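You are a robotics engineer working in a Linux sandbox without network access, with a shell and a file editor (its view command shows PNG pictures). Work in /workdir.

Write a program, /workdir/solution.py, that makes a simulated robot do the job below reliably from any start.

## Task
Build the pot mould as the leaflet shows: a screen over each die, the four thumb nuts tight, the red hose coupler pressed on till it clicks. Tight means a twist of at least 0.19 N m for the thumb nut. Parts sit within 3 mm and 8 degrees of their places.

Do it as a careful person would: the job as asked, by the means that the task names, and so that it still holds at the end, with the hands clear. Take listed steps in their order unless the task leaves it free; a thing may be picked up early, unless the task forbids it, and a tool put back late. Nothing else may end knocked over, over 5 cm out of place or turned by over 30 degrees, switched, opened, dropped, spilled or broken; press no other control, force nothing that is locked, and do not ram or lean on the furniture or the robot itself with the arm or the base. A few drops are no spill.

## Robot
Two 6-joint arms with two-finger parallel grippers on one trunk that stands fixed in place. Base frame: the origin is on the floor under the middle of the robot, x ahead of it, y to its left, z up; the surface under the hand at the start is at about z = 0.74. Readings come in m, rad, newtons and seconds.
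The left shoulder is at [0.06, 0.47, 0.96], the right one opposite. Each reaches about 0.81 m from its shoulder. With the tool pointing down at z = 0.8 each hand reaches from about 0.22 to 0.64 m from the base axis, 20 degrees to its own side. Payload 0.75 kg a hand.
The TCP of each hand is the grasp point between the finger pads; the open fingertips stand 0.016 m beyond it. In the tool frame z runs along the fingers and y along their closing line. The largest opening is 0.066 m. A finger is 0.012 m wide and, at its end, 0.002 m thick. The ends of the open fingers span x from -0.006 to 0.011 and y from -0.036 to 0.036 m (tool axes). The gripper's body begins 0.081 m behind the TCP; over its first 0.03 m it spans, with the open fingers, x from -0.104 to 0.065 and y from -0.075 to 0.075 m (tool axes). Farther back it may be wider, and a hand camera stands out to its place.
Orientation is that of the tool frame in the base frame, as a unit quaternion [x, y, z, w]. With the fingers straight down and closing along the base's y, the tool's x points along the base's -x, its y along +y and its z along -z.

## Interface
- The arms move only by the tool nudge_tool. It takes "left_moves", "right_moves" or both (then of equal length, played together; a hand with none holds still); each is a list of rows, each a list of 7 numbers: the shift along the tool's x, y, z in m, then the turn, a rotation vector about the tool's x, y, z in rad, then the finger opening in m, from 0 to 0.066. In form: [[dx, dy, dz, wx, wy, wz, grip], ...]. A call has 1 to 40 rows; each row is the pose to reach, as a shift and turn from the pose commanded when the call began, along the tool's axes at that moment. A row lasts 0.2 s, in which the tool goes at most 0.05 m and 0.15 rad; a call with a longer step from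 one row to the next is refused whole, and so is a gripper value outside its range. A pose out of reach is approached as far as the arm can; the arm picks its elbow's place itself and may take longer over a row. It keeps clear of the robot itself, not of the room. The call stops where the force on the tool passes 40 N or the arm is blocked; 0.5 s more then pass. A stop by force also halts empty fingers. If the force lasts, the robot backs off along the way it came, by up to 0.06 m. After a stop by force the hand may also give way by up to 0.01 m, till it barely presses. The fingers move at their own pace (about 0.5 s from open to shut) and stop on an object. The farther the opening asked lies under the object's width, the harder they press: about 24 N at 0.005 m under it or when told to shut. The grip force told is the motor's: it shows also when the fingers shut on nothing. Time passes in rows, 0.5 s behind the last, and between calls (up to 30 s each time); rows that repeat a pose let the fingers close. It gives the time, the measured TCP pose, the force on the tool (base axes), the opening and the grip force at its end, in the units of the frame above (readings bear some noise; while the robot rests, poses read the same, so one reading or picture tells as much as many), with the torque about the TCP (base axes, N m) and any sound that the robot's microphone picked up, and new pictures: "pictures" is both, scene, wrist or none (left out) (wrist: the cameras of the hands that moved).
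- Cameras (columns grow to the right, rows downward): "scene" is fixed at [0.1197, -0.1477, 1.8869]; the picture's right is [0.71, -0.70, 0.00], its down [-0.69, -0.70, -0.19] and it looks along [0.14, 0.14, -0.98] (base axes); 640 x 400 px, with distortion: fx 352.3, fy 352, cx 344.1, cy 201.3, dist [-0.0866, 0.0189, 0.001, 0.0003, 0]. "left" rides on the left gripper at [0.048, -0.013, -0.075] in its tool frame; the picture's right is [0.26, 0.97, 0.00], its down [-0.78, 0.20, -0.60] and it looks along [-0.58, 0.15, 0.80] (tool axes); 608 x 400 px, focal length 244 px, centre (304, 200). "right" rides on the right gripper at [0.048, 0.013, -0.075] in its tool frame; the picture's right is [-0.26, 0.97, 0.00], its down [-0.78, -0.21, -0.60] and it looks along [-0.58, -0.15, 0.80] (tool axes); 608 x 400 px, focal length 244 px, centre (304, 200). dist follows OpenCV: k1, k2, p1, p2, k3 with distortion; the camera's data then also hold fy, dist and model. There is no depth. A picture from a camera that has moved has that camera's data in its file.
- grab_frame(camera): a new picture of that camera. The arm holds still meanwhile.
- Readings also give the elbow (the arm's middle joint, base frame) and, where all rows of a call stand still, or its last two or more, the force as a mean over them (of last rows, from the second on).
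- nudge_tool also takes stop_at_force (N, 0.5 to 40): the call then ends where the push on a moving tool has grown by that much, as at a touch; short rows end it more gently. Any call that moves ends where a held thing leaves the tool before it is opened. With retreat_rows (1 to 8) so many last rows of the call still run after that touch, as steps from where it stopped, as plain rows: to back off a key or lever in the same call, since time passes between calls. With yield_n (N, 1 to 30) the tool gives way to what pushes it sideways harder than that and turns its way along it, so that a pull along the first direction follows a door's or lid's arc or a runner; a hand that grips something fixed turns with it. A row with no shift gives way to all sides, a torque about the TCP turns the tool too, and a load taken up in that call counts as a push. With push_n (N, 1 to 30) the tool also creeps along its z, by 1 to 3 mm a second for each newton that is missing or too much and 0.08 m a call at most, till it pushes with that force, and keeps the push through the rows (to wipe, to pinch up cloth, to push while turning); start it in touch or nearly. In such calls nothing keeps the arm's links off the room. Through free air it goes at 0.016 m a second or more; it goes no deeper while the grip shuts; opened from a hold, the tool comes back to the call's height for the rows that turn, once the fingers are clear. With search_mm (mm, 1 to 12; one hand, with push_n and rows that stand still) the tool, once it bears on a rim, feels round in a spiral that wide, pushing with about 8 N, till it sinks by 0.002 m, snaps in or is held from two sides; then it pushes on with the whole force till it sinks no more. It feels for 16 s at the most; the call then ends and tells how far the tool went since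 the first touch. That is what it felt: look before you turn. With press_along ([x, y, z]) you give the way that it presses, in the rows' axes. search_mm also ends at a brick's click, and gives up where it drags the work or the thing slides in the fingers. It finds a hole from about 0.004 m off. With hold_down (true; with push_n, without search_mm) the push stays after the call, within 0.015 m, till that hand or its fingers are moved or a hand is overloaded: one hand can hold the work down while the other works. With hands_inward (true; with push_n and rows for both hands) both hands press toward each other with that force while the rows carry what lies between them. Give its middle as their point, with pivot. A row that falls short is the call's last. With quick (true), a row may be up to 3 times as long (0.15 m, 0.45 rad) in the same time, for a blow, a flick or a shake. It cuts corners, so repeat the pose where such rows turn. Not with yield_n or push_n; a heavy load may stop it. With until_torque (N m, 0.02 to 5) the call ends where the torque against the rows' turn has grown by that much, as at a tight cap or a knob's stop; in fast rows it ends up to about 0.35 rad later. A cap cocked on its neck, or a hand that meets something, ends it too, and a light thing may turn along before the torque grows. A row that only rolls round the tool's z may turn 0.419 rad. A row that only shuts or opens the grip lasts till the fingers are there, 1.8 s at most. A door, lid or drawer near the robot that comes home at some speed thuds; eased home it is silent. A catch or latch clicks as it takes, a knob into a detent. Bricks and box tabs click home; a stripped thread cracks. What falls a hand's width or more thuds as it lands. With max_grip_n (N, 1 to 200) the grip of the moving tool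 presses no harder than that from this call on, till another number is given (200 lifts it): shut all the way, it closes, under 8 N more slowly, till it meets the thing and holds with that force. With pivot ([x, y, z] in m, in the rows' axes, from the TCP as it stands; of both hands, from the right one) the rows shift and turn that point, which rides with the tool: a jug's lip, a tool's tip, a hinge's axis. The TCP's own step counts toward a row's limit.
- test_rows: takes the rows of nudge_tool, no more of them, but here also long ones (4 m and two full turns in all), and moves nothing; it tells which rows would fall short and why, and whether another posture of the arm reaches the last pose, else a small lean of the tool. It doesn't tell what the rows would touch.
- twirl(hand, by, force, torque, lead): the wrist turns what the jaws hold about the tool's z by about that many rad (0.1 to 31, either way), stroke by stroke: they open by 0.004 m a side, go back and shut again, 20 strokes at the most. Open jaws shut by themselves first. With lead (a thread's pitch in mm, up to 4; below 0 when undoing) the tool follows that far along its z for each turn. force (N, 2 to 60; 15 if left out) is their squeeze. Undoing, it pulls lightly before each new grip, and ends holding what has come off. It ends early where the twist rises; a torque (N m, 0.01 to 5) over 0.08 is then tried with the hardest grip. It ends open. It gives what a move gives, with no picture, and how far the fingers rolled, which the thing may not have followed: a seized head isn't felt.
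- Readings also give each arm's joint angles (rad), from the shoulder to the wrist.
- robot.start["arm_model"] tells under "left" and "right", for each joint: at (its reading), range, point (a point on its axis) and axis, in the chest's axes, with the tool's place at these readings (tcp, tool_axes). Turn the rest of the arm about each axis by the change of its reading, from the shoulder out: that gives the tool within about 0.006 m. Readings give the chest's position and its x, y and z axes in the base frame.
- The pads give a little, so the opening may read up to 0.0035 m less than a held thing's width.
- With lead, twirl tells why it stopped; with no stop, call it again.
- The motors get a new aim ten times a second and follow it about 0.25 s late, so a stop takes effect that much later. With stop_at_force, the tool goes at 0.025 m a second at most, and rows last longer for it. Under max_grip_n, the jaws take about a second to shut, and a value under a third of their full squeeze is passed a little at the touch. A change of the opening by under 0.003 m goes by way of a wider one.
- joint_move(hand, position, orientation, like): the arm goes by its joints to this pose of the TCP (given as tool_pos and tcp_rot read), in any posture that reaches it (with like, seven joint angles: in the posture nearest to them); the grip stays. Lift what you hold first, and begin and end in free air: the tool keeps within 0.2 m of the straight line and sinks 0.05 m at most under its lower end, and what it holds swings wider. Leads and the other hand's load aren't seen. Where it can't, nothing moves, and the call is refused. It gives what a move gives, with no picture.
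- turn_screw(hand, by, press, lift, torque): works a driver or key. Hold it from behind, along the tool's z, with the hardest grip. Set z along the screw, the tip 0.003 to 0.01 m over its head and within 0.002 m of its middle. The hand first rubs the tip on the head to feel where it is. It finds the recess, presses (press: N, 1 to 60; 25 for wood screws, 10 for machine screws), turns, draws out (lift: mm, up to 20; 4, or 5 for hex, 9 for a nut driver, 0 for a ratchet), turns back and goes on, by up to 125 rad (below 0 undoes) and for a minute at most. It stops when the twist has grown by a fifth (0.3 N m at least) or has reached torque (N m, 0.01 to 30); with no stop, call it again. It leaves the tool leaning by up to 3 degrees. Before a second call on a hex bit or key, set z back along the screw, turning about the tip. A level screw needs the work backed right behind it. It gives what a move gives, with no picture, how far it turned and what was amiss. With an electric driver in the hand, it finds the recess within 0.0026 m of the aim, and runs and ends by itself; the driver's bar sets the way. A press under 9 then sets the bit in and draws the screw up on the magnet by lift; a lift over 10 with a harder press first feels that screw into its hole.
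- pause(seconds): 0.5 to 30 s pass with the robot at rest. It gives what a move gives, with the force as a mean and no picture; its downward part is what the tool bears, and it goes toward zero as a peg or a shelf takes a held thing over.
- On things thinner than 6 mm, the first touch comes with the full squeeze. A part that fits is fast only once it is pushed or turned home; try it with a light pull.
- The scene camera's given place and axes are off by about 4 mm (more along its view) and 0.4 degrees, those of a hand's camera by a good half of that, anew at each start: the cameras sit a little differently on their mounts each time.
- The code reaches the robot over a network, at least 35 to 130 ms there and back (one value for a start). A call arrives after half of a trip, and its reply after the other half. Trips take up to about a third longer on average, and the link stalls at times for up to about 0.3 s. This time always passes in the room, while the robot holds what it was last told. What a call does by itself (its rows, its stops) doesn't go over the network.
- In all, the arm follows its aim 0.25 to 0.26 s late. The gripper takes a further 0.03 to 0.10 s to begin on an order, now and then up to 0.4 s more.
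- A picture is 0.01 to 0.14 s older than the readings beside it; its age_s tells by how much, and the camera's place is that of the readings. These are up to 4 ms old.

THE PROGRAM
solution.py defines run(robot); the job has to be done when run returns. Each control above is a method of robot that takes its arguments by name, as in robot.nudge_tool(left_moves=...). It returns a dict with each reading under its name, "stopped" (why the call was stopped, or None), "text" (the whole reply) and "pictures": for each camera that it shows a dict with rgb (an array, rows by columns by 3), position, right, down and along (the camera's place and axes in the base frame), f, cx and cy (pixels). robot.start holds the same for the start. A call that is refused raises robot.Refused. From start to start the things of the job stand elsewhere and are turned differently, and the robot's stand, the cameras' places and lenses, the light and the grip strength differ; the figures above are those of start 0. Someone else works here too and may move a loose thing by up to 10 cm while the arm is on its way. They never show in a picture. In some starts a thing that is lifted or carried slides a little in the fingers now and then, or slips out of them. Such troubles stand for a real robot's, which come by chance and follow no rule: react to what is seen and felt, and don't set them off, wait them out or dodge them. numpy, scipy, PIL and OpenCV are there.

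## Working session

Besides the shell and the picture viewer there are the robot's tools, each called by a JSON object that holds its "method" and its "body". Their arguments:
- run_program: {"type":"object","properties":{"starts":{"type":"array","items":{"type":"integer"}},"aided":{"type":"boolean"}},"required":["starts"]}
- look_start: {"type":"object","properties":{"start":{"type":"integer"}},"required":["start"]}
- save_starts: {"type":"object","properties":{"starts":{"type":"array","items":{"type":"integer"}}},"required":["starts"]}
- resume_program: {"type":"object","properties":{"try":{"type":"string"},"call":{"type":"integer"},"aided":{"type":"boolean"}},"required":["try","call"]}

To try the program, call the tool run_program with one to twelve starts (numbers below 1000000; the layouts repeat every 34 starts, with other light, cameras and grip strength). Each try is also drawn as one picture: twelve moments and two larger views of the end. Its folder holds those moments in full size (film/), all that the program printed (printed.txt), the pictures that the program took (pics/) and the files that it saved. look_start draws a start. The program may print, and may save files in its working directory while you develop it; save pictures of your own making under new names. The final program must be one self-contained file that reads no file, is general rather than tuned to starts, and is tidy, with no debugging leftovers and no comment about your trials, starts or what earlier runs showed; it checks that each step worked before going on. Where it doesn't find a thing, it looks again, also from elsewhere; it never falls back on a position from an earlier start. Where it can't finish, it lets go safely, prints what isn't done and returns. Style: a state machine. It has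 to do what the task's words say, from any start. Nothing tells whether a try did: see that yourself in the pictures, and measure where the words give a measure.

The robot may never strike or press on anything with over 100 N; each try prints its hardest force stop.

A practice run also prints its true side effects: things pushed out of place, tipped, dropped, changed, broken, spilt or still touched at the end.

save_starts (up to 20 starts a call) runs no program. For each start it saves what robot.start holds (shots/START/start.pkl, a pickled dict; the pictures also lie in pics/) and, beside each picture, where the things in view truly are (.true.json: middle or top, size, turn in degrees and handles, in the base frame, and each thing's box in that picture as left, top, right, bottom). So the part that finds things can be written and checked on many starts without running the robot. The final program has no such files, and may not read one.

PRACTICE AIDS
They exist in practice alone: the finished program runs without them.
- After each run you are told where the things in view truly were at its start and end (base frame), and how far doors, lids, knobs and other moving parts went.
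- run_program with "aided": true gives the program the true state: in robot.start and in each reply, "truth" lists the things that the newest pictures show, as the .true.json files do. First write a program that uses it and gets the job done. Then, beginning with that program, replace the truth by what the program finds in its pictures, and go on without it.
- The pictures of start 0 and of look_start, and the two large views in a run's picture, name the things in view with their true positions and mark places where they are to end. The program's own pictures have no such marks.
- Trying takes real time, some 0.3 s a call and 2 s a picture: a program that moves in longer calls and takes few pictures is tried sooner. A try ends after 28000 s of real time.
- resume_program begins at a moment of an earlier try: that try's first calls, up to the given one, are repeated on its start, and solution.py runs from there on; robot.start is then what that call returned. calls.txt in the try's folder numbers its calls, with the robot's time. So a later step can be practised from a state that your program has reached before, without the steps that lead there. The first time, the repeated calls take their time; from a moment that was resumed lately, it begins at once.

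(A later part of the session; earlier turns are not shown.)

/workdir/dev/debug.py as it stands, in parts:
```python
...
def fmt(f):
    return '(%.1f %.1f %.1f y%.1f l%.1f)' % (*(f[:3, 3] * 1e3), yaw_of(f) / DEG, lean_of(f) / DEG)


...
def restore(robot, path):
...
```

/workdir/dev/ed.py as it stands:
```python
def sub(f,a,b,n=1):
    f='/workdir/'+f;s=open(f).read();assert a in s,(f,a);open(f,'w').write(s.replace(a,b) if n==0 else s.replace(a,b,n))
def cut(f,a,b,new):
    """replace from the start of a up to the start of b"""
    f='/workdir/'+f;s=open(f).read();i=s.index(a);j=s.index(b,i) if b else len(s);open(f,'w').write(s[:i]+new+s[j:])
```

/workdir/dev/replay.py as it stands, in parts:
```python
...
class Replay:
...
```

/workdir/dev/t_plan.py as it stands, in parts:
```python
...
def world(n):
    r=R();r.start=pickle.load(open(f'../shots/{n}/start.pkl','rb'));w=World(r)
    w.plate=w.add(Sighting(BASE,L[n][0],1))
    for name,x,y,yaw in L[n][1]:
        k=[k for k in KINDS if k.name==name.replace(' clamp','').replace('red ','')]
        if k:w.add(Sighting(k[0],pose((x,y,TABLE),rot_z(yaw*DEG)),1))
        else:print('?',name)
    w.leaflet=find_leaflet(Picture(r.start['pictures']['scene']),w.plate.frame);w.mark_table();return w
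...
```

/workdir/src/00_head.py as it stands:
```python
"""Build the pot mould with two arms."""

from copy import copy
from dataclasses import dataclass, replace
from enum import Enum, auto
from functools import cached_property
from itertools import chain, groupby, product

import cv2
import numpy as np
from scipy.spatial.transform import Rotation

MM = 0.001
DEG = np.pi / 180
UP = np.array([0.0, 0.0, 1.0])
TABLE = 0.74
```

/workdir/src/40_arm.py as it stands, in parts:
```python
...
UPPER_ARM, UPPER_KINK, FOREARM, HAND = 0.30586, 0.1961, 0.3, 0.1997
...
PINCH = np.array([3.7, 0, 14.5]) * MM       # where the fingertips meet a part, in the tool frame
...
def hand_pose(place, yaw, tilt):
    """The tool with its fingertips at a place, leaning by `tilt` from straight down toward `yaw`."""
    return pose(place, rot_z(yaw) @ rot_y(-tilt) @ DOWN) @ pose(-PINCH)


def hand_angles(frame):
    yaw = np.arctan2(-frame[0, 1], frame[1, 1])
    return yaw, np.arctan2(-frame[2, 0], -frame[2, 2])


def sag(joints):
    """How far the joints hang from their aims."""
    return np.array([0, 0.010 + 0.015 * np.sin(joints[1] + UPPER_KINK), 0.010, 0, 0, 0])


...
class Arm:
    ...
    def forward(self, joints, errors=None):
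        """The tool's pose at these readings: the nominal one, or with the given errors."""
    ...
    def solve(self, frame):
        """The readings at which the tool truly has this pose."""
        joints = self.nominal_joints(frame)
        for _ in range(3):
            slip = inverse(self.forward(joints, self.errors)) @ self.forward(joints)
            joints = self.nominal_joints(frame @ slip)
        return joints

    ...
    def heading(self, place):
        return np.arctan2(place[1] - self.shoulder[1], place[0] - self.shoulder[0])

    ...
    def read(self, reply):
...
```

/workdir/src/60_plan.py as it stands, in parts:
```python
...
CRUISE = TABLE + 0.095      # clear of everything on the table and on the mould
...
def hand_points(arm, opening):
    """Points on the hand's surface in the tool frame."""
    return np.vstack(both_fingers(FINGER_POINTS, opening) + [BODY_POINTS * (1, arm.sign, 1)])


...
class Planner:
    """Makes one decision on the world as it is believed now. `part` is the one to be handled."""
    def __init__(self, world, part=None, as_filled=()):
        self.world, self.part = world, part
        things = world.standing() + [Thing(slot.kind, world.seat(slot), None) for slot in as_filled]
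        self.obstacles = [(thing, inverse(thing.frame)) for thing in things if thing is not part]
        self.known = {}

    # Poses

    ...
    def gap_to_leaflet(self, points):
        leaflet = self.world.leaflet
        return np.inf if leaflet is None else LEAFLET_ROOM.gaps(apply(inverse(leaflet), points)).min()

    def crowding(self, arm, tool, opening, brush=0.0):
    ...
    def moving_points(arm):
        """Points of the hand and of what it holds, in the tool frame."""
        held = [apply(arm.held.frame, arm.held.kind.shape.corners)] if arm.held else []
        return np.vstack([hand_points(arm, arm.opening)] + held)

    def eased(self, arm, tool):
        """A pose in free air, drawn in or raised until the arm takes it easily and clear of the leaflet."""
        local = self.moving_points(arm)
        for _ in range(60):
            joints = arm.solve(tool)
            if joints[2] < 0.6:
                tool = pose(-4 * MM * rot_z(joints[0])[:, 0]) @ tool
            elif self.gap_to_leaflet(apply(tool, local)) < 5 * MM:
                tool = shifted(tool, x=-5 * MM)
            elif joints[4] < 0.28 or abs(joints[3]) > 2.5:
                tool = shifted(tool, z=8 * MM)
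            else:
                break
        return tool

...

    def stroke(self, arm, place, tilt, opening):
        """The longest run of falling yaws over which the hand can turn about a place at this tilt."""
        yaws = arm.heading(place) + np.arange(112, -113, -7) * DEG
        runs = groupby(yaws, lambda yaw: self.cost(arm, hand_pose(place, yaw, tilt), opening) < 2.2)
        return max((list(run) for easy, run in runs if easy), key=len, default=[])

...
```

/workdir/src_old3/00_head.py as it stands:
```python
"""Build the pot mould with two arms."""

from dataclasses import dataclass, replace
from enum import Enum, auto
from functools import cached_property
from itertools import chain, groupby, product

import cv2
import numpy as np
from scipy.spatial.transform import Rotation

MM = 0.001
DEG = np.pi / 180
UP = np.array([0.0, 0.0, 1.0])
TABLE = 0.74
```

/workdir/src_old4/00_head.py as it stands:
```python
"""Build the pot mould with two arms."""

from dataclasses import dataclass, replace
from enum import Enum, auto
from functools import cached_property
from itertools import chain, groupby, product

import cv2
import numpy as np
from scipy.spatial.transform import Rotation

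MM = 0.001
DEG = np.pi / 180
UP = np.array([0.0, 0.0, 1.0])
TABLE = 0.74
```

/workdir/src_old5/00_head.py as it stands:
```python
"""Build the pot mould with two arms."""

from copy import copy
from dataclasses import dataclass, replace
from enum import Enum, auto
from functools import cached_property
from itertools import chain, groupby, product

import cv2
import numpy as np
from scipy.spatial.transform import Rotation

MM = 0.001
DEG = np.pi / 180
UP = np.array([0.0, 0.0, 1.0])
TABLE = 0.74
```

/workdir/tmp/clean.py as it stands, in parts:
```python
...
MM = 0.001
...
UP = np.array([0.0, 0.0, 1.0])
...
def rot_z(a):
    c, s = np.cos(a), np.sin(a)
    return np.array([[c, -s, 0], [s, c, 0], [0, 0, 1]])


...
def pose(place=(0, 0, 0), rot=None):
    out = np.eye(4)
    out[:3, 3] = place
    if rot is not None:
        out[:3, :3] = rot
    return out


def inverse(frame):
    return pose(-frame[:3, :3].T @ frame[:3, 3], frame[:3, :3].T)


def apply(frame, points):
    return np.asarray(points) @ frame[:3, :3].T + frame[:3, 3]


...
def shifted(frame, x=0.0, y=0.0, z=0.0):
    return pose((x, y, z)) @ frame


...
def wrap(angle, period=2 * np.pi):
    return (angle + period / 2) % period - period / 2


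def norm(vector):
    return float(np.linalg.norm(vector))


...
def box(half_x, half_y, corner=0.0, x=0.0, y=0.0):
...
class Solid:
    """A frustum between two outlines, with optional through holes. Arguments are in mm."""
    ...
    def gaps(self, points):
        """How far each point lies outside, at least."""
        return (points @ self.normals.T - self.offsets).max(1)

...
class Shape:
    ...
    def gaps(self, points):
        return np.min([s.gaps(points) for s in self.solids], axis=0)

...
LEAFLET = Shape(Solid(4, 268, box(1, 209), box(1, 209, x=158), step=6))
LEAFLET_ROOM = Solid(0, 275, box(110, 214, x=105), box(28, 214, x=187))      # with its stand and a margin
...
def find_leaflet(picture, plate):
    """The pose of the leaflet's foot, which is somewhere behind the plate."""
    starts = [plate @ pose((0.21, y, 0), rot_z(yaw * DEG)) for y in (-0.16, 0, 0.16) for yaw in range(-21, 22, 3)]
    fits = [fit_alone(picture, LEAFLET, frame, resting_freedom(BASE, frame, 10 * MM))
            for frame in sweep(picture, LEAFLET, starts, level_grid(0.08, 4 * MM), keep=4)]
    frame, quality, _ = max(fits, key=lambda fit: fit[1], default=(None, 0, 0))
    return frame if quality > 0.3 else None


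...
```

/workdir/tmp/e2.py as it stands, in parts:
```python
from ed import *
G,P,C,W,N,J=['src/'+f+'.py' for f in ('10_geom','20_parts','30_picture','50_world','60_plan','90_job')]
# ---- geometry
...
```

```bash
cd /workdir && cat dev/pics.py; cat dev/show.py; python3 dev/pics.py 029 223 560 660
```

```text
import sys,glob,os
d=f'/workdir/runs/{sys.argv[1]}_start{sys.argv[2]}/'
calls=[(int(l.split()[0]),l.split()[1]) for l in open(d+'calls.txt') if 'grab_frame' in l]
P=sorted([p for p in glob.glob(d+'pics/*.png') if '/000_' not in p],key=lambda p:int(os.path.basename(p).split('_')[0]))
for (c,t),p in zip(calls,P):
    if int(sys.argv[3])<=c<=int(sys.argv[4]): print(*((c,t) if len(sys.argv)>5 else ()),p)
import sys,cv2,numpy as np
# usage: show.py out cols scale rot files...
out,cols,sc,rot=sys.argv[1],int(sys.argv[2]),float(sys.argv[3]),int(sys.argv[4])
ims=[]
for f in sys.argv[5:]:
    im=cv2.imread(f)
    if rot: im=im[::-1,::-1]
    im=cv2.resize(im,None,fx=sc,fy=sc,interpolation=cv2.INTER_CUBIC if sc>1 else cv2.INTER_AREA)
    cv2.putText(im,f.split('/')[-1][:-4],(5,16),0,0.55,(0,255,255),1)
    ims.append(im)
h=max(i.shape[0] for i in ims);w=max(i.shape[1] for i in ims)
ims=[np.pad(i,((0,h-i.shape[0]),(0,w-i.shape[1]),(0,0))) for i in ims]
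while len(ims)%cols: ims.append(ims[0]*0)
cv2.imwrite(out,np.vstack([np.hstack(ims[i:i+cols]) for i in range(0,len(ims),cols)]))
/workdir/runs/029_start223/pics/620_right.png
/workdir/runs/029_start223/pics/624_right.png
/workdir/runs/029_start223/pics/629_right.png
/workdir/runs/029_start223/pics/638_right.png
/workdir/runs/029_start223/pics/641_right.png
/workdir/runs/029_start223/pics/646_right.png
/workdir/runs/029_start223/pics/654_right.png
/workdir/runs/029_start223/pics/661_left.png
/workdir/runs/029_start223/pics/665_left.png
/workdir/runs/029_start223/pics/671_left.png
/workdir/runs/029_start223/pics/674_left.png
/workdir/runs/029_start223/pics/679_left.png
/workdir/runs/029_start223/pics/691_left.png
/workdir/runs/029_start223/pics/695_left.png
/workdir/runs/029_start223/pics/700_left.png
/workdir/runs/029_start223/pics/706_left.png
/workdir/runs/029_start223/pics/710_left.png
```

```bash
cd /workdir && python3 dev/show.py tmp/a.png 4 0.6 0 $(python3 dev/pics.py 029 223 585 660) && cat > dev/t_leaf.py <<'E'
import sys
exec(open('/workdir/dev/replay.py').read())
run,start,a,b=sys.argv[1].split(':');a,b=int(a),int(b)
R=Replay(run,start,b);w=R.w
print('leaflet',None if w.leaflet is None else fmt(w.leaflet),'plate',fmt(w.plate.frame))
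P=Planner(w);call=0
for l in open(R.d+'trace.txt'):
    t=l.split()
    arm=w.arms[t[1]=='right']
    if t[0]=='R':call=int(t[-1])
    if a<=call<=b:
        q=np.array(t[2:8],float)
        if t[0]=='A':q=q+sag(q)
        T=arm.forward(q,arm.errors)
        pts=apply(T,P.moving_points(arm))
        print(t[0],call,t[1],fmt(T),'gap %.0f'%(P.gap_to_leaflet(pts)*1e3), 'maxx %.0f'%(pts[:,0].max()*1e3), t[8:11] if t[0]=='R' else '')
E
OMP_NUM_THREADS=1 python3 dev/t_leaf.py 029:223:651:657 | head -90
```

```text
leaflet (666.3 -30.2 740.0 y-0.6 l0.0) plate (491.2 84.6 740.0 y0.3 l0.0)
R 651 left (595.4 501.8 760.2 y89.7 l164.9) gap 202 maxx 672 ['-1.2', '-0.3', '1.5']
A 651 left (598.9 501.1 783.9 y80.2 l164.6) gap 201 maxx 674 
A 651 left (600.6 501.0 797.6 y77.6 l164.6) gap 201 maxx 675 
A 651 left (600.2 501.1 813.5 y77.6 l164.6) gap 201 maxx 675 
A 651 left (600.4 501.2 827.3 y77.7 l164.6) gap 201 maxx 675 
A 651 left (600.3 501.2 841.2 y77.7 l164.5) gap 201 maxx 675 
A 651 left (599.7 501.2 855.0 y77.7 l164.6) gap 201 maxx 674 
A 651 left (598.8 501.2 868.9 y77.7 l164.6) gap 201 maxx 673 
R 652 left (593.1 502.1 853.2 y90.5 l164.7) gap 202 maxx 670 ['-0.7', '0.2', '-3.4']
A 652 left (599.9 492.9 853.5 y84.0 l164.7) gap 193 maxx 674 
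A 652 left (603.6 485.6 853.5 y80.4 l164.7) gap 185 maxx 678 
A 652 left (607.2 478.2 853.6 y76.9 l164.7) gap 176 maxx 681 
A 652 left (610.7 470.7 853.7 y73.4 l164.6) gap 169 maxx 684 
A 652 left (614.2 462.1 853.6 y69.1 l164.8) gap 160 maxx 687 
A 652 left (617.6 453.7 853.7 y64.9 l164.8) gap 153 maxx 699 
A 652 left (620.8 445.2 853.8 y60.7 l164.7) gap 146 maxx 711 
A 652 left (624.0 436.7 853.9 y56.5 l164.6) gap 139 maxx 722 
A 652 left (626.6 427.4 853.9 y52.4 l164.7) gap 133 maxx 732 
A 652 left (629.1 418.1 853.9 y48.2 l164.7) gap 127 maxx 742 
A 652 left (631.4 408.7 854.0 y44.0 l164.6) gap 126 maxx 751 
A 652 left (633.6 399.2 854.2 y40.0 l164.5) gap 127 maxx 759 
A 652 left (635.0 389.2 854.2 y35.9 l164.6) gap 117 maxx 765 
A 652 left (636.3 379.1 854.2 y31.7 l164.6) gap 117 maxx 771 
A 652 left (637.5 369.0 854.3 y27.6 l164.5) gap 111 maxx 776 
A 652 left (638.5 358.9 854.4 y23.6 l164.4) gap 107 maxx 780 
A 652 left (638.6 348.3 854.4 y19.6 l164.5) gap 97 maxx 782 
A 652 left (638.6 337.8 854.5 y15.5 l164.5) gap 96 maxx 784 
A 652 left (638.3 327.2 854.5 y11.5 l164.5) gap 89 maxx 785 
A 652 left (638.0 316.7 854.7 y7.5 l164.3) gap 86 maxx 784 
A 652 left (636.7 306.0 854.6 y3.6 l164.4) gap 82 maxx 782 
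A 652 left (635.2 295.3 854.6 y-0.4 l164.4) gap 77 maxx 779 
A 652 left (633.5 284.6 854.7 y-4.4 l164.4) gap 66 maxx 778 
A 652 left (631.7 274.0 854.8 y-8.3 l164.3) gap 45 maxx 778 
A 652 left (622.6 263.1 867.8 y-13.4 l163.4) gap 24 maxx 769 
A 652 left (613.5 252.4 867.6 y-17.1 l163.5) gap 4 maxx 760 
A 652 left (604.0 242.2 867.4 y-20.7 l163.4) gap -0 maxx 749 
A 652 left (594.2 232.3 867.2 y-24.1 l163.4) gap 13 maxx 737 
A 652 left (590.9 222.5 854.7 y-28.1 l164.7) gap -3 maxx 731 
A 652 left (587.9 212.6 854.7 y-32.3 l164.7) gap -4 maxx 725 
A 652 left (584.7 202.6 854.7 y-36.4 l164.7) gap 2 maxx 717 
A 652 left (581.2 192.7 854.8 y-40.5 l164.6) gap 9 maxx 709 
A 652 left (581.2 183.5 854.8 y-44.5 l164.7) gap 14 maxx 704 
A 652 left (580.8 174.3 854.7 y-48.6 l164.7) gap 19 maxx 697 
A 652 left (579.9 165.2 854.7 y-52.7 l164.7) gap 26 maxx 689 
A 652 left (578.7 156.2 854.7 y-56.9 l164.6) gap 33 maxx 681 
R 655 left (580.7 165.8 854.0 y-55.1 l165.4) gap 28 maxx 685 ['-3.5', '2.8', '-3.5']
A 655 left (572.4 147.9 854.6 y-61.0 l164.7) gap 45 maxx 667 
A 655 left (565.9 139.8 854.6 y-65.1 l164.7) gap 57 maxx 652 
A 655 left (559.4 131.7 854.6 y-69.2 l164.7) gap 70 maxx 636 
A 655 left (552.6 123.8 854.7 y-73.3 l164.6) gap 84 maxx 626 
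A 655 left (545.3 116.7 854.6 y-78.1 l164.7) gap 98 maxx 620 
A 655 left (537.8 109.7 854.5 y-82.9 l164.7) gap 113 maxx 613 
A 655 left (530.3 102.9 854.5 y-87.8 l164.7) gap 128 maxx 606 
A 655 left (522.6 96.1 854.6 y-92.6 l164.6) gap 144 maxx 598 
R 656 left (522.0 101.6 854.4 y-94.1 l165.2) gap 142 maxx 598 ['-5.0', '2.4', '-2.6']
A 656 left (524.1 101.4 838.9 y-94.1 l163.1) gap 134 maxx 600 
```

View /workdir/tmp/a.png

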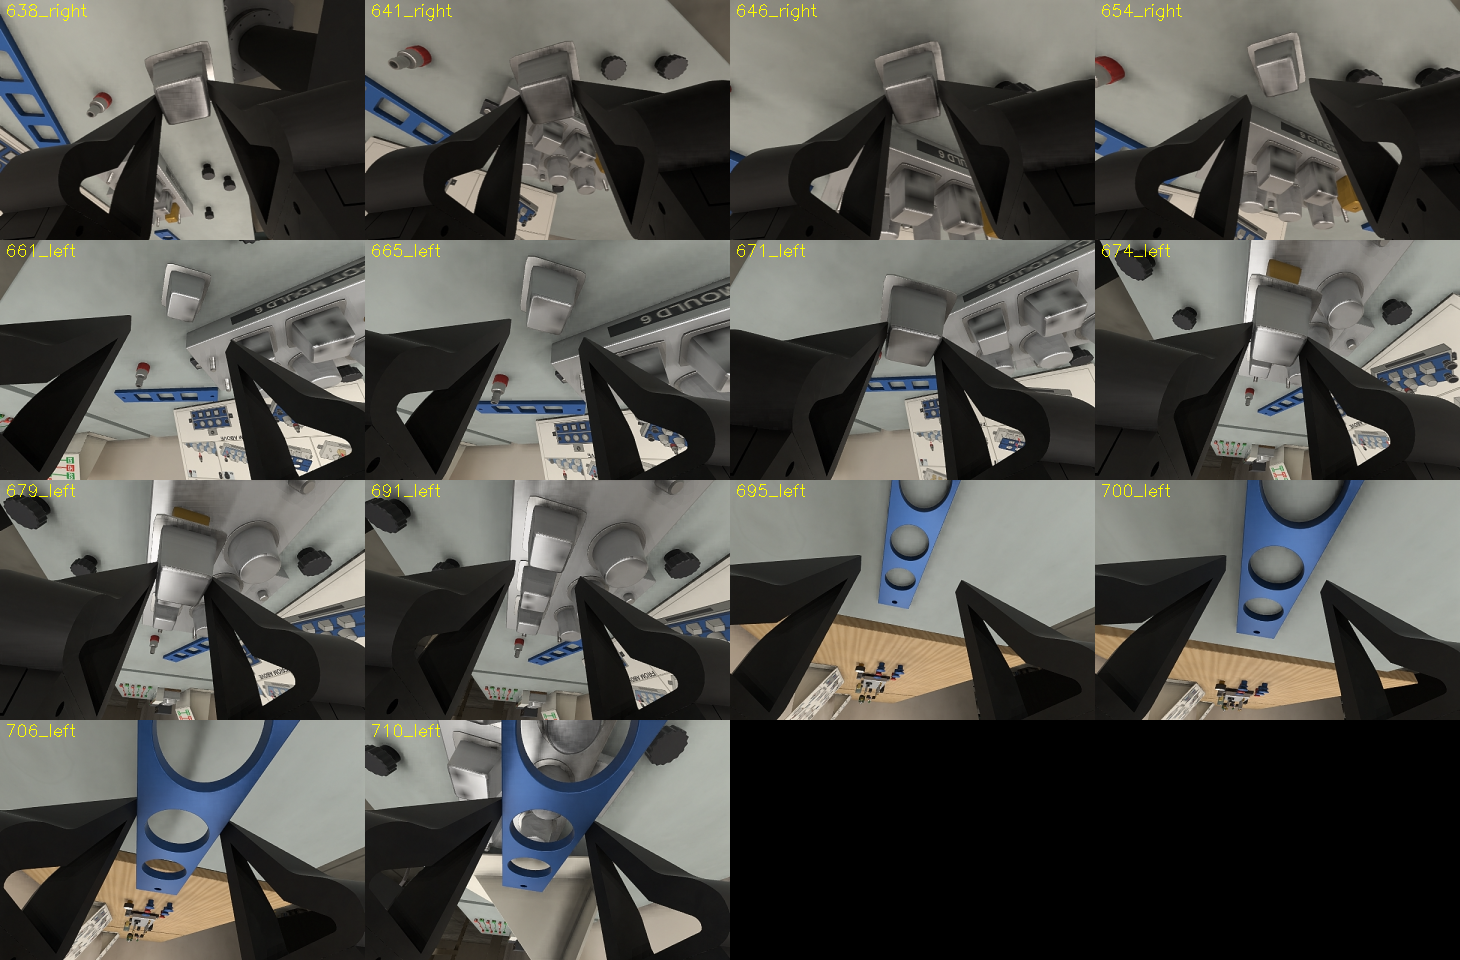

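```bash
cd /workdir && cat src/20_parts.py; sed -n 60,185p src/10_geom.py
```

```text
# ---------------------------------------------------------------------------------------------
# The kit (sizes in mm)
# ---------------------------------------------------------------------------------------------

DECK, ROW, PITCH, STUD_Y, STUD_TOP = 32, 32, 60, 116, 53
NIPPLE_X, BLOCK_TOP, NIPPLE_TOP, PEG_TOP = 94, 23.3, 35, 41
COLUMNS = (PITCH, 0, -PITCH)

PLATE = Shape(
    Solid(0, 31.1, box(67.1, 139.2), step=3),
    Solid(0, BLOCK_TOP, box(22.8, 31.6, x=88.8), step=3),
    Solid(0, 7.3, box(13.8, 163.9), step=2),
    Solid(BLOCK_TOP, NIPPLE_TOP, disc(6, NIPPLE_X, 0, 16)),
    *[Solid(31.1, PEG_TOP, disc(7.9, ROW, y)) for y in COLUMNS],
    *[Solid(31.1, PEG_TOP, box(7.7, 7.7, 0, -ROW, y)) for y in COLUMNS],
    *[Solid(31.1, STUD_TOP, disc(4, x, y, 16)) for x in (ROW, -ROW) for y in (STUD_Y, -STUD_Y)])

LEAFLET = Shape(Solid(4, 268, box(1, 209), box(1, 209, x=158), step=6))
LEAFLET_ROOM = Solid(0, 275, box(110, 214, x=105), box(28, 214, x=187))      # with its stand and a margin


def bar_shape(window):
    holes = [window + (0, y) for y in COLUMNS] + [disc(4.65, 0, y, 16) for y in (STUD_Y, -STUD_Y)]
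    return Shape(Solid(0, 9.3, box(28.35, 128.9), holes=holes, step=2.5))


@dataclass(frozen=True, eq=False)
class Kind:
    name: str
    family: str
    colour: str
    folds: int          # how many turns about its axis look alike; 0 for a round part
    shape: Shape
    weight: float = 0.3
    leans: tuple = ()   # at which it can rest when it has toppled, in degrees; the first is on its side

    @cached_property
    def height(self):
        return self.shape.corners[:, 2].max()

    @cached_property
    def radius(self):
        return np.linalg.norm(self.shape.corners[:, :2], axis=1).max()

    def middle(self, frame):
        return apply(frame, self.height / 2 * UP)

    def resting(self, place, rot):
        """The part's pose when it is turned so and rests on a level surface with its middle over a place."""
        frame = pose(rot=rot)
        return pose(place - np.r_[self.middle(frame)[:2], apply(frame, self.shape.corners)[:, 2].min()], rot)

    def rests(self, place, toppled):
        """The poses in which the part may be found at a place."""
        yaws = {0: [0], 2: range(0, 180, 4), 4: range(0, 90, 10)}[self.folds]
        return [self.resting(place, rot_z(yaw * DEG) @ rot_y(lean * DEG))
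                for lean in (0, *self.leans * toppled) for yaw in (range(0, 360, 12) if lean % 180 else yaws)]

    def tumbles(self):
        """All the ways in which a small part may be turned when something props it."""
        return [rot_z(yaw) @ rot_y(lean) @ rot_z(spin * DEG)
                for lean in np.linspace(0, np.pi, 13) for spin in range(0, 90, 23 if self.folds else 90)
                for yaw in np.linspace(0, 2 * np.pi, 1 + int(23 * np.sin(lean)), endpoint=False)]

    def toppled(self, frame):
        return bool(self.leans) and lean_of(frame) > 32 * DEG

    def propped(self, frame):
        """Does the part need more than the table to rest on in this pose?"""
        lean = lean_of(frame)
        askew = min(lean, 1) * self.radius > 2 * MM and all(abs(lean / DEG - rest) > 7 for rest in self.leans)
        return askew or apply(frame, self.shape.corners)[:, 2].min() > TABLE + 4 * MM


ROUND_DIE = Kind("round die", "die", "brass", 0, Shape(
    Solid(0, 32.6, disc(18.7, sides=40), disc(14, sides=40))), 1.6, (98, 180))
SQUARE_DIE = Kind("square die", "die", "brass", 4, Shape(
    Solid(0, 32.6, box(16.7, 16.7, 2.6), box(12.6, 12.6, 2.6))), 1.6, (97, 180))
ROUND_SCREEN = Kind("round screen", "screen", "steel", 0, Shape(
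    Solid(0, 1.9, disc(26.1, sides=40), holes=[disc(19.4, sides=40)]),
    Solid(1.9, 36.6, disc(21.4, sides=40), disc(15.9, sides=40))), leans=(106, 180))
SQUARE_SCREEN = Kind("square screen", "screen", "steel", 4, Shape(
    Solid(0, 1.9, box(24.6, 24.6, 4.4), holes=[box(17.4, 17.4, 1.5)]),
    Solid(1.9, 36.6, box(19.3, 19.3, 1.5), box(14.3, 14.3, 1.5))), leans=(106, 180))
ROUND_BAR = Kind("round-hole bar", "bar", "blue", 2, bar_shape(disc(22.95, sides=40)), 3.2)
SQUARE_BAR = Kind("square-hole bar", "bar", "blue", 2, bar_shape(box(20.7, 20.7, 4.3)), 3.2)
NUT = Kind("thumb nut", "nut", "black", 0, Shape(
    Solid(0, 14.7, disc(8.65)), Solid(14.7, 26.8, disc(13.6))), leans=(90, 72, 180))
COUPLER = Kind("hose coupler", "coupler", "red", 0, Shape(
    Solid(0, 12.8, disc(11.9)), Solid(12.8, 26.1, disc(10.2)),
    Solid(26.1, 44.3, disc(5.8, sides=16), disc(5.3, sides=16), holes=[disc(3.6, sides=16)])), leans=(97,))
BASE = Kind("base plate", "plate", "steel", 1, PLATE)

KINDS = (ROUND_DIE, SQUARE_DIE, ROUND_SCREEN, SQUARE_SCREEN, ROUND_BAR, SQUARE_BAR, NUT, COUPLER)
COUNTS = {"bar": 2, "die": 6, "nut": 4, "coupler": 1, "screen": 6}
FASTENINGS = {NUT: 2, COUPLER: 1}


def kinds_of(family):
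    return [kind for kind in KINDS if kind.family == family]


# One finger in the tool frame, y counted from its pad: its outline as the hand's camera sees it,
# and convex pieces that cover it.
FINGER_OUTLINE = np.array([[[16.95, 19.5, -25], [8.6, 2.25, 15.65]], [[6.5, 0.1, 15.6], [-0.9, 0, 15.4]],
                           [[-0.9, 0, 15.4], [-14.5, 3.7, -22.7]]]) * MM
FINGER_PIECES = [np.array(piece) * MM for piece in (
    [[8.6, 0, 15.7], [8.6, 2.3, 15.7], [-1, 0, 15.5], [-1, 2.3, 15.5], [24, 34, -59], [24, 7, -59],
     [-28, 7, -59], [-28, 34, -59]],
    [[x, y, z] for y in (7, 30) for x, z in ((14, -36), (22, -40), (25, -48), (22, -56), (15, -59),
                                             (15, -80), (-28, -80), (-28, -59))])]


def both_fingers(points, opening):
    return [(points + (0, opening / 2, 0)) * (1, side, 1) for side in (1, -1)]


@dataclass(eq=False)
class Slot:
    """A place for a part, in the plate's frame. A spare one is a free spot on the table."""
    kind: Kind
    frame: np.ndarray
    entry: float = 0.0      # how far above its seat the part can first touch something
    mouth: float = 0.0      # how far above its seat the close fit begins
    drop: float = 0.0       # how far above its seat it is let go, where the fingers have no room below
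    fastenings: int = 0     # how often the part is still to be felt tight or heard to click
    spare: bool = False
    filled: bool = False
    tries: int = 0


def leaflet_steps():
    """The slots, grouped and ordered as the leaflet has them."""
    def row(kind, x, ys, seat, entry, mouth, drop=0):
        heights = np.array([entry - seat, mouth - seat, drop]) * MM
        return [Slot(kind, pose(np.array([x, y, seat]) * MM), *heights, FASTENINGS.get(kind, 0)) for y in ys]
    die_top, screen_top, flange, clamp = DECK + 34, DECK + 37, DECK + 2.3, DECK + 12.3
    return [row(ROUND_DIE, ROW, COLUMNS, DECK, PEG_TOP, PEG_TOP),
            row(SQUARE_DIE, -ROW, COLUMNS, DECK, PEG_TOP, PEG_TOP),
            row(ROUND_SCREEN, ROW, COLUMNS, DECK, die_top, die_top),
            row(SQUARE_SCREEN, -ROW, COLUMNS, DECK, die_top, die_top),
            row(ROUND_BAR, ROW, [0], flange, screen_top, STUD_TOP, 8),
            row(SQUARE_BAR, -ROW, [0], flange, screen_top, STUD_TOP, 8),
            [slot for x in (ROW, -ROW) for slot in row(NUT, x, (STUD_Y, -STUD_Y), clamp, STUD_TOP, STUD_TOP)],
            row(COUPLER, NIPPLE_X, [0], BLOCK_TOP, NIPPLE_TOP, NIPPLE_TOP)]


def turned(frame, pivot, rot):
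    return pose(pivot, rot) @ pose(-pivot) @ frame


def yaw_of(frame):
    return np.arctan2(frame[1, 0] - frame[0, 1], frame[0, 0] + frame[1, 1])


def lean_of(frame):
    return np.arccos(np.clip(frame[2, 2], -1, 1))


def wrap(angle, period=2 * np.pi):
    return (angle + period / 2) % period - period / 2


def norm(vector):
    return float(np.linalg.norm(vector))


# ---------------------------------------------------------------------------------------------
# Shapes: convex solids whose edges are matched against pictures
# ---------------------------------------------------------------------------------------------

def disc(radius, x=0.0, y=0.0, sides=24):
    a = (np.arange(sides) + 0.5) * 2 * np.pi / sides
    return np.c_[x + radius * np.cos(a), y + radius * np.sin(a)]


def box(half_x, half_y, corner=0.0, x=0.0, y=0.0):
    points = []
    for k, (sx, sy) in enumerate(((1, 1), (-1, 1), (-1, -1), (1, -1))):
        for a in (np.linspace(0, 1, 3 if corner else 1) + k) * np.pi / 2:
            points.append((x + sx * (half_x - corner) + corner * np.cos(a),
                           y + sy * (half_y - corner) + corner * np.sin(a)))
    return np.array(points)


class Solid:
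    """A frustum between two outlines, with optional through holes. Arguments are in mm."""

    def __init__(self, z0, z1, bottom, top=None, holes=(), step=1.5):
        top = bottom if top is None else top
        self.samples = []
        lower, upper, normals = self.add_wall(z0, z1, bottom, top, step)
        for hole in holes:
            self.add_wall(z0, z1, hole[::-1], hole[::-1], step)
        self.samples = np.vstack(self.samples)
        self.corners = np.vstack([lower, upper])
        self.normals = np.vstack([normals, UP, -UP])
        self.offsets = np.r_[(normals * lower).sum(1), z1 * MM, -z0 * MM]
        self.middle = self.corners.mean(0)
        self.radius = np.linalg.norm(self.corners - self.middle, axis=1).max()
        self.holes = []
        for hole in holes:
            side = np.roll(hole, -1, 0) - hole
            out = np.c_[side[:, 1], -side[:, 0]] / np.linalg.norm(side, axis=1)[:, None]
            self.holes.append((out, (out * hole).sum(1) * MM))

    def add_wall(self, z0, z1, bottom, top, step):
        """Sample a wall's edges as rows of: point, tangent, both face normals, length, sharpness."""
        lower = np.c_[bottom, np.full(len(bottom), z0)] * MM
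        upper = np.c_[top, np.full(len(top), z1)] * MM
        normals = np.cross(np.roll(lower, -1, 0) - lower, upper - lower)
        normals /= np.linalg.norm(normals, axis=1)[:, None]
        for i, normal in enumerate(normals):
            j = (i + 1) % len(lower)
            for a, b, other in ((lower[i], lower[j], -UP), (upper[i], upper[j], UP),
                                (lower[i], upper[i], normals[i - 1])):
                length = norm(b - a)
                count = max(1, round(length / (step * MM)))
                points = a + np.outer((np.arange(count) + 0.5) / count, b - a)
                rest = np.r_[(b - a) / length, normal, other, length / count, normal @ other < 0.5]
                self.samples.append(np.c_[points, np.tile(rest, (count, 1))])
        return lower, upper, normals

    def gaps(self, points):
        """How far each point lies outside, at least."""
        return (points @ self.normals.T - self.offsets).max(1)

    def hides(self, eye, points):
        """Which of the points this solid hides from the eye."""
        rays = points - eye
        to_middle = self.middle - eye
        along = rays @ to_middle / np.linalg.norm(rays, axis=1)
        near = np.flatnonzero(to_middle @ to_middle - along ** 2 < self.radius ** 2)
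        hidden = np.zeros(len(points), bool)
        if len(near):
            rate = rays[near] @ self.normals.T + 1e-12
            t = (self.offsets - 0.2 * MM - self.normals @ eye) / rate
            enter = np.where(rate < 0, t, 0).max(1)
            leave = np.where(rate > 0, t, 1).min(1).clip(max=1)
            hit = enter < leave
            for out, offsets in self.holes:
                through = [((eye[:2] + rays[near, :2] * s[:, None]) @ out.T < offsets + 0.2 * MM).all(1)
                           for s in (enter, leave)]
                hit &= ~(through[0] & through[1])
            hidden[near] = hit
        return hidden


class Shape:
    """A rigid set of solids; its origin is the middle of its foot."""

    def __init__(self, *solids):
        self.solids = solids
        self.samples = np.vstack([s.samples for s in solids])
        self.corners = np.vstack([s.corners for s in solids])

    def gaps(self, points):
        return np.min([s.gaps(points) for s in self.solids], axis=0)

    def hides(self, eye, points):
        return np.any([s.hides(eye, points) for s in self.solids], axis=0)

    def edges(self, eye):
        """The samples that show as edges from the eye, and which of them are outlines."""
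        sight = eye - self.samples[:, :3]
        first = (sight * self.samples[:, 6:9]).sum(1) > 0
        second = (sight * self.samples[:, 9:12]).sum(1) > 0
        outline = first != second
        keep = np.flatnonzero(outline | (first & (self.samples[:, 13] > 0)))
        keep = keep[~self.hides(eye, self.samples[keep, :3])]
        return self.samples[keep], outline[keep]
```

```bash
cd /workdir && cat > dev/t_leaf2.py <<'E'
import sys
exec(open('/workdir/dev/replay.py').read())
for d in sorted(sum([glob.glob(f'../runs/{r}_start*/') for r in sys.argv[1:]],[])):
    if not os.path.exists(d+'trace.txt'):continue
    cps=sorted(glob.glob(d+'job*.pkl'))
    if not cps:continue
    calls=[int(p[-8:-4]) for p in cps]
    class Rb: Refused=KeyError
    k=0;job=restore(Rb,cps[0]);w=job.world;P=Planner(w);call=0;res=[]
    if w.leaflet is None: print(d,'NO LEAFLET');continue
    for l in open(d+'trace.txt'):
        t=l.split()
        if t[0]=='R':call=int(t[-1])
        while k+1<len(cps) and calls[k+1]<=call:
            k+=1;job=restore(Rb,cps[k]);w=job.world;P=Planner(w)
        arm=w.arms[t[1]=='right']
        q=np.array(t[2:8],float)
        if t[0]=='A':q=q+sag(q)
        T=arm.forward(q,arm.errors)
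        if T[0,3]<w.leaflet[0,3]-.25:continue
        pts=hand_points(arm,0.05)[::3]
        g=P.gap_to_leaflet(apply(T,pts));what='hand'
        if arm.held:
            g2=P.gap_to_leaflet(apply(T@arm.held.frame,arm.held.kind.shape.samples[::3,:3]))
            if g2<g:g,what=g2,arm.held.kind.family
        res.append((g,call,what))
    res.sort();out=[];seen=[]
    for g,c,wh in res:
        if all(abs(c-s)>15 for s in seen):
            seen.append(c);out.append('%d@%d %s'%(g*1e3,c,wh))
        if len(out)>3:break
    print(d[8:-1],fmt(inverse(w.plate.frame)@w.leaflet),out,flush=True)
E
(OMP_NUM_THREADS=1 python3 dev/t_leaf2.py 028 > tmp/l1.txt 2>&1 &) ; OMP_NUM_THREADS=1 python3 dev/t_leaf2.py 029 | head -20; sleep 5; cat tmp/l1.txt | head -20
```

```text
029_start222 (202.0 73.0 0.0 y0.5 l0.0) ['-3@708 bar', '32@62 hand', '85@1559 coupler', '88@689 bar']
029_start223 (173.7 -115.5 0.0 y-0.9 l0.0) ['-5@652 bar', '39@93 hand', '55@743 bar', '55@1070 bar']
029_start224 (196.4 147.5 -0.0 y-0.7 l0.0) ['20@249 hand', '58@641 bar', '77@829 hand', '77@1511 coupler']
029_start225 (180.0 65.7 -0.0 y-10.2 l0.0) ['-7@607 bar', '-3@566 bar', '41@342 screen', '44@1383 coupler']
029_start226 (213.5 87.0 -0.0 y-7.0 l0.0) ['16@1120 hand', '24@247 hand', '53@330 hand', '85@1536 coupler']
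029_start227 (159.9 -81.2 0.0 y-0.2 l0.0) ['25@59 hand', '37@470 screen', '53@1637 coupler', '53@213 die']
029_start228 (214.5 39.3 0.0 y-8.3 l0.0) ['25@678 bar', '46@384 screen', '49@709 hand', '73@167 hand']
029_start229 (228.8 47.3 0.0 y2.3 l0.0) ['24@1032 hand', '44@586 bar', '48@1348 hand', '77@623 bar']
029_start230 (172.6 9.7 0.0 y4.0 l0.0) ['53@745 bar', '57@672 hand', '61@761 bar', '61@206 hand']
029_start231 (212.8 31.9 0.0 y8.2 l0.0) ['4@632 bar', '93@450 hand', '94@669 bar', '96@374 hand']
029_start232 (195.2 -37.7 0.0 y-5.9 l0.0) ['40@312 hand', '72@790 hand', '84@1412 coupler', '99@610 hand']
029_start233 (170.7 13.6 -0.0 y-3.9 l0.0) ['-17@627 bar', '17@51 hand', '44@87 hand', '58@1442 coupler']
028_start203 (168.4 -87.5 -0.0 y3.8 l0.0) ['51@1338 coupler', '53@320 hand', '61@578 hand', '65@130 die']
028_start204 (213.8 -28.2 -0.0 y-2.5 l0.0) ['-2@502 bar', '32@537 hand', '58@818 hand', '58@51 hand']
028_start212 (178.1 -98.2 0.0 y-7.2 l0.0) ['34@452 hand', '51@499 screen', '52@54 hand', '58@689 bar']
028_start213 (252.8 -36.5 0.0 y-1.3 l0.0) ['1@522 bar', '46@411 hand', '48@856 hand', '82@875 hand']
028_start214 (172.5 70.4 -0.0 y-3.7 l0.0) ['0@600 bar', '43@308 hand', '44@560 hand', '53@1562 coupler']
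028_start215 (169.5 -76.6 -0.0 y1.1 l0.0) ['10@563 bar', '15@125 hand', '44@595 hand', '57@1361 coupler']
028_start216 (174.8 29.9 -0.0 y-1.4 l0.0) ['-2@691 bar', '20@343 hand', '21@1055 hand', '23@1584 hand']
028_start217 (187.2 118.2 -0.0 y-7.9 l0.0) ['10@740 bar', '18@473 hand', '25@53 hand', '36@966 hand']
028_start218 (203.1 129.9 -0.0 y-1.1 l0.0) ['50@501 hand', '50@464 hand', '62@188 hand', '75@296 screen']
028_start219 (233.9 48.4 0.0 y5.9 l0.0) ['29@522 bar', '60@407 hand', '71@228 hand', '76@304 hand']
028_start220 (217.3 32.7 0.0 y14.5 l0.0) ['20@860 hand', '32@1010 hand', '74@577 hand', '86@1539 coupler']
028_start221 (198.3 -60.8 -0.0 y-6.1 l0.0) ['26@1511 hand', '40@428 hand', '50@49 hand', '86@1568 coupler']
```

```bash
cd /workdir && cp -r src src_old6 && cat > tmp/e.py <<'E'
from ed import *
sub('20_parts', '''LEAFLET_ROOM = Solid(0, 275, box(110, 214, x=105), box(28, 214, x=187))      # with its stand and a margin
''', '''LEAFLET_ROOM = Solid(0, 278, box(115, 219, x=105), box(33, 219, x=187))     # with its stand and a margin
LEAFLET_BERTH = 35 * MM                                                     # kept beyond that by a passing hand
''')
sub('30_picture', '''    """The pose of the leaflet's foot, which is somewhere behind the plate."""''',
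 '''    """The pose of the leaflet's foot in the frame of the plate, behind which it stands."""''')
sub('30_picture', '''    return frame if quality > 0.3 else None
''', '''    return inverse(plate) @ frame if quality > 0.3 else None
''')
sub('60_plan', '''        self.known = {}

''', '''        self.leaflet = None if world.leaflet is None else world.plate.frame @ world.leaflet
        self.known = {}

''')
sub('60_plan', '''        leaflet = self.world.leaflet
        return np.inf if leaflet is None else LEAFLET_ROOM.gaps(apply(inverse(leaflet), points)).min()
''', '''        return np.inf if self.leaflet is None else LEAFLET_ROOM.gaps(apply(inverse(self.leaflet), points)).min()
''')
sub('60_plan', '''arm.held.kind.shape.corners)] if arm.held else []''', '''arm.held.kind.shape.samples[::3, :3])] if arm.held else []''')
cut('60_plan', '''    def eased(self, arm, tool):''', '''    def stroke(self''', '''    def retreat(self, points, gap):
        """The shift that draws the points back from the leaflet until they keep this gap."""
        shift = np.zeros(3)
        while self.gap_to_leaflet(points + shift) < gap:
            shift -= 5 * MM * self.leaflet[:3, 0]
        return shift

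    @staticmethod
    def eased(arm, tool):
        """A pose in free air, drawn in or raised until the arm takes it easily."""
        for _ in range(60):
            joints = arm.solve(tool)
            if joints[2] < 0.6:
                tool = pose(-4 * MM * rot_z(joints[0])[:, 0]) @ tool
            elif joints[4] < 0.28 or abs(joints[3]) > 2.5:
                tool = shifted(tool, z=8 * MM)
            else:
                break
        return tool

    def aloft(self, arm, tool):
        """The pose raised until the hand and what it holds are at cruising height, clear of the leaflet."""
        local = self.moving_points(arm)
        tool = self.eased(arm, shifted(tool, z=max(CRUISE - apply(tool, local)[:, 2].min(), 0)))
        return self.eased(arm, pose(self.retreat(apply(tool, local), 8 * MM)) @ tool)

    def route(self, arm, goal):
        """Poses that swing the hand to the goal, changing its heading, reach, height, yaw and tilt evenly.

        Each is drawn back as far as any pose on the way between its two neighbours needs to pass the leaflet.
        """
        def polar(tool):
            wrist = apply(tool, -HAND * UP)
            (yaw, tilt), heading = hand_angles(tool), arm.heading(wrist)
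            reach = norm((wrist - arm.shoulder)[:2])
            return np.array([heading, reach, apply(tool, PINCH)[2], wrap(yaw - heading), tilt])

        def swung(heading, reach, height, turn, tilt):
            tool = hand_pose((0, 0, height), heading + turn, tilt)
            shift = arm.shoulder + rot_z(heading)[:, 0] * reach - apply(tool, -HAND * UP)
            return self.eased(arm, shifted(tool, *shift[:2]))

        start, end, local = polar(arm.tool), polar(goal), self.moving_points(arm)
        legs = int((abs(end - start) / (0.15, 0.08, 0.08, 0.26, 0.13)).max()) + 1
        tools = [arm.tool] + [swung(*at) for at in np.linspace(start, end, 3 * legs + 1)[1:-1]] + [goal]
        retreats = [self.retreat(apply(tool, local), LEAFLET_BERTH) for tool in tools]
        stops = []
        for index in range(0, len(tools), 3):
            retreat = max(retreats[max(index - 3, 0):index + 4], key=norm)
            if retreat.any() or 0 < index < 3 * legs:
                stops.append(self.eased(arm, pose(retreat) @ tools[index]))
        return stops + [goal]

''')
E
PYTHONPATH=dev python3 tmp/e.py && cat dev/ed.py && grep -n "eased\|aloft" src/*.py dev/*.py | cut -c1-160
```

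```text
Traceback (most recent call last):
  File "/workdir/tmp/e.py", line 2, in <module>
    sub('20_parts', '''LEAFLET_ROOM = Solid(0, 275, box(110, 214, x=105), box(28, 214, x=187))      # with its stand and a margin
    ~~~^^^^^^^^^^^^^^^^^^^^^^^^^^^^^^^^^^^^^^^^^^^^^^^^^^^^^^^^^^^^^^^^^^^^^^^^^^^^^^^^^^^^^^^^^^^^^^^^^^^^^^^^^^^^^^^^^^^^^^^^^^
  File "/workdir/dev/ed.py", line 2, in sub
    f='/workdir/'+f;s=open(f).read();assert a in s,(f,a);open(f,'w').write(s.replace(a,b) if n==0 else s.replace(a,b,n))
                      ~~~~^^^
FileNotFoundError: [Errno 2] No such file or directory: '/workdir/20_parts'
```

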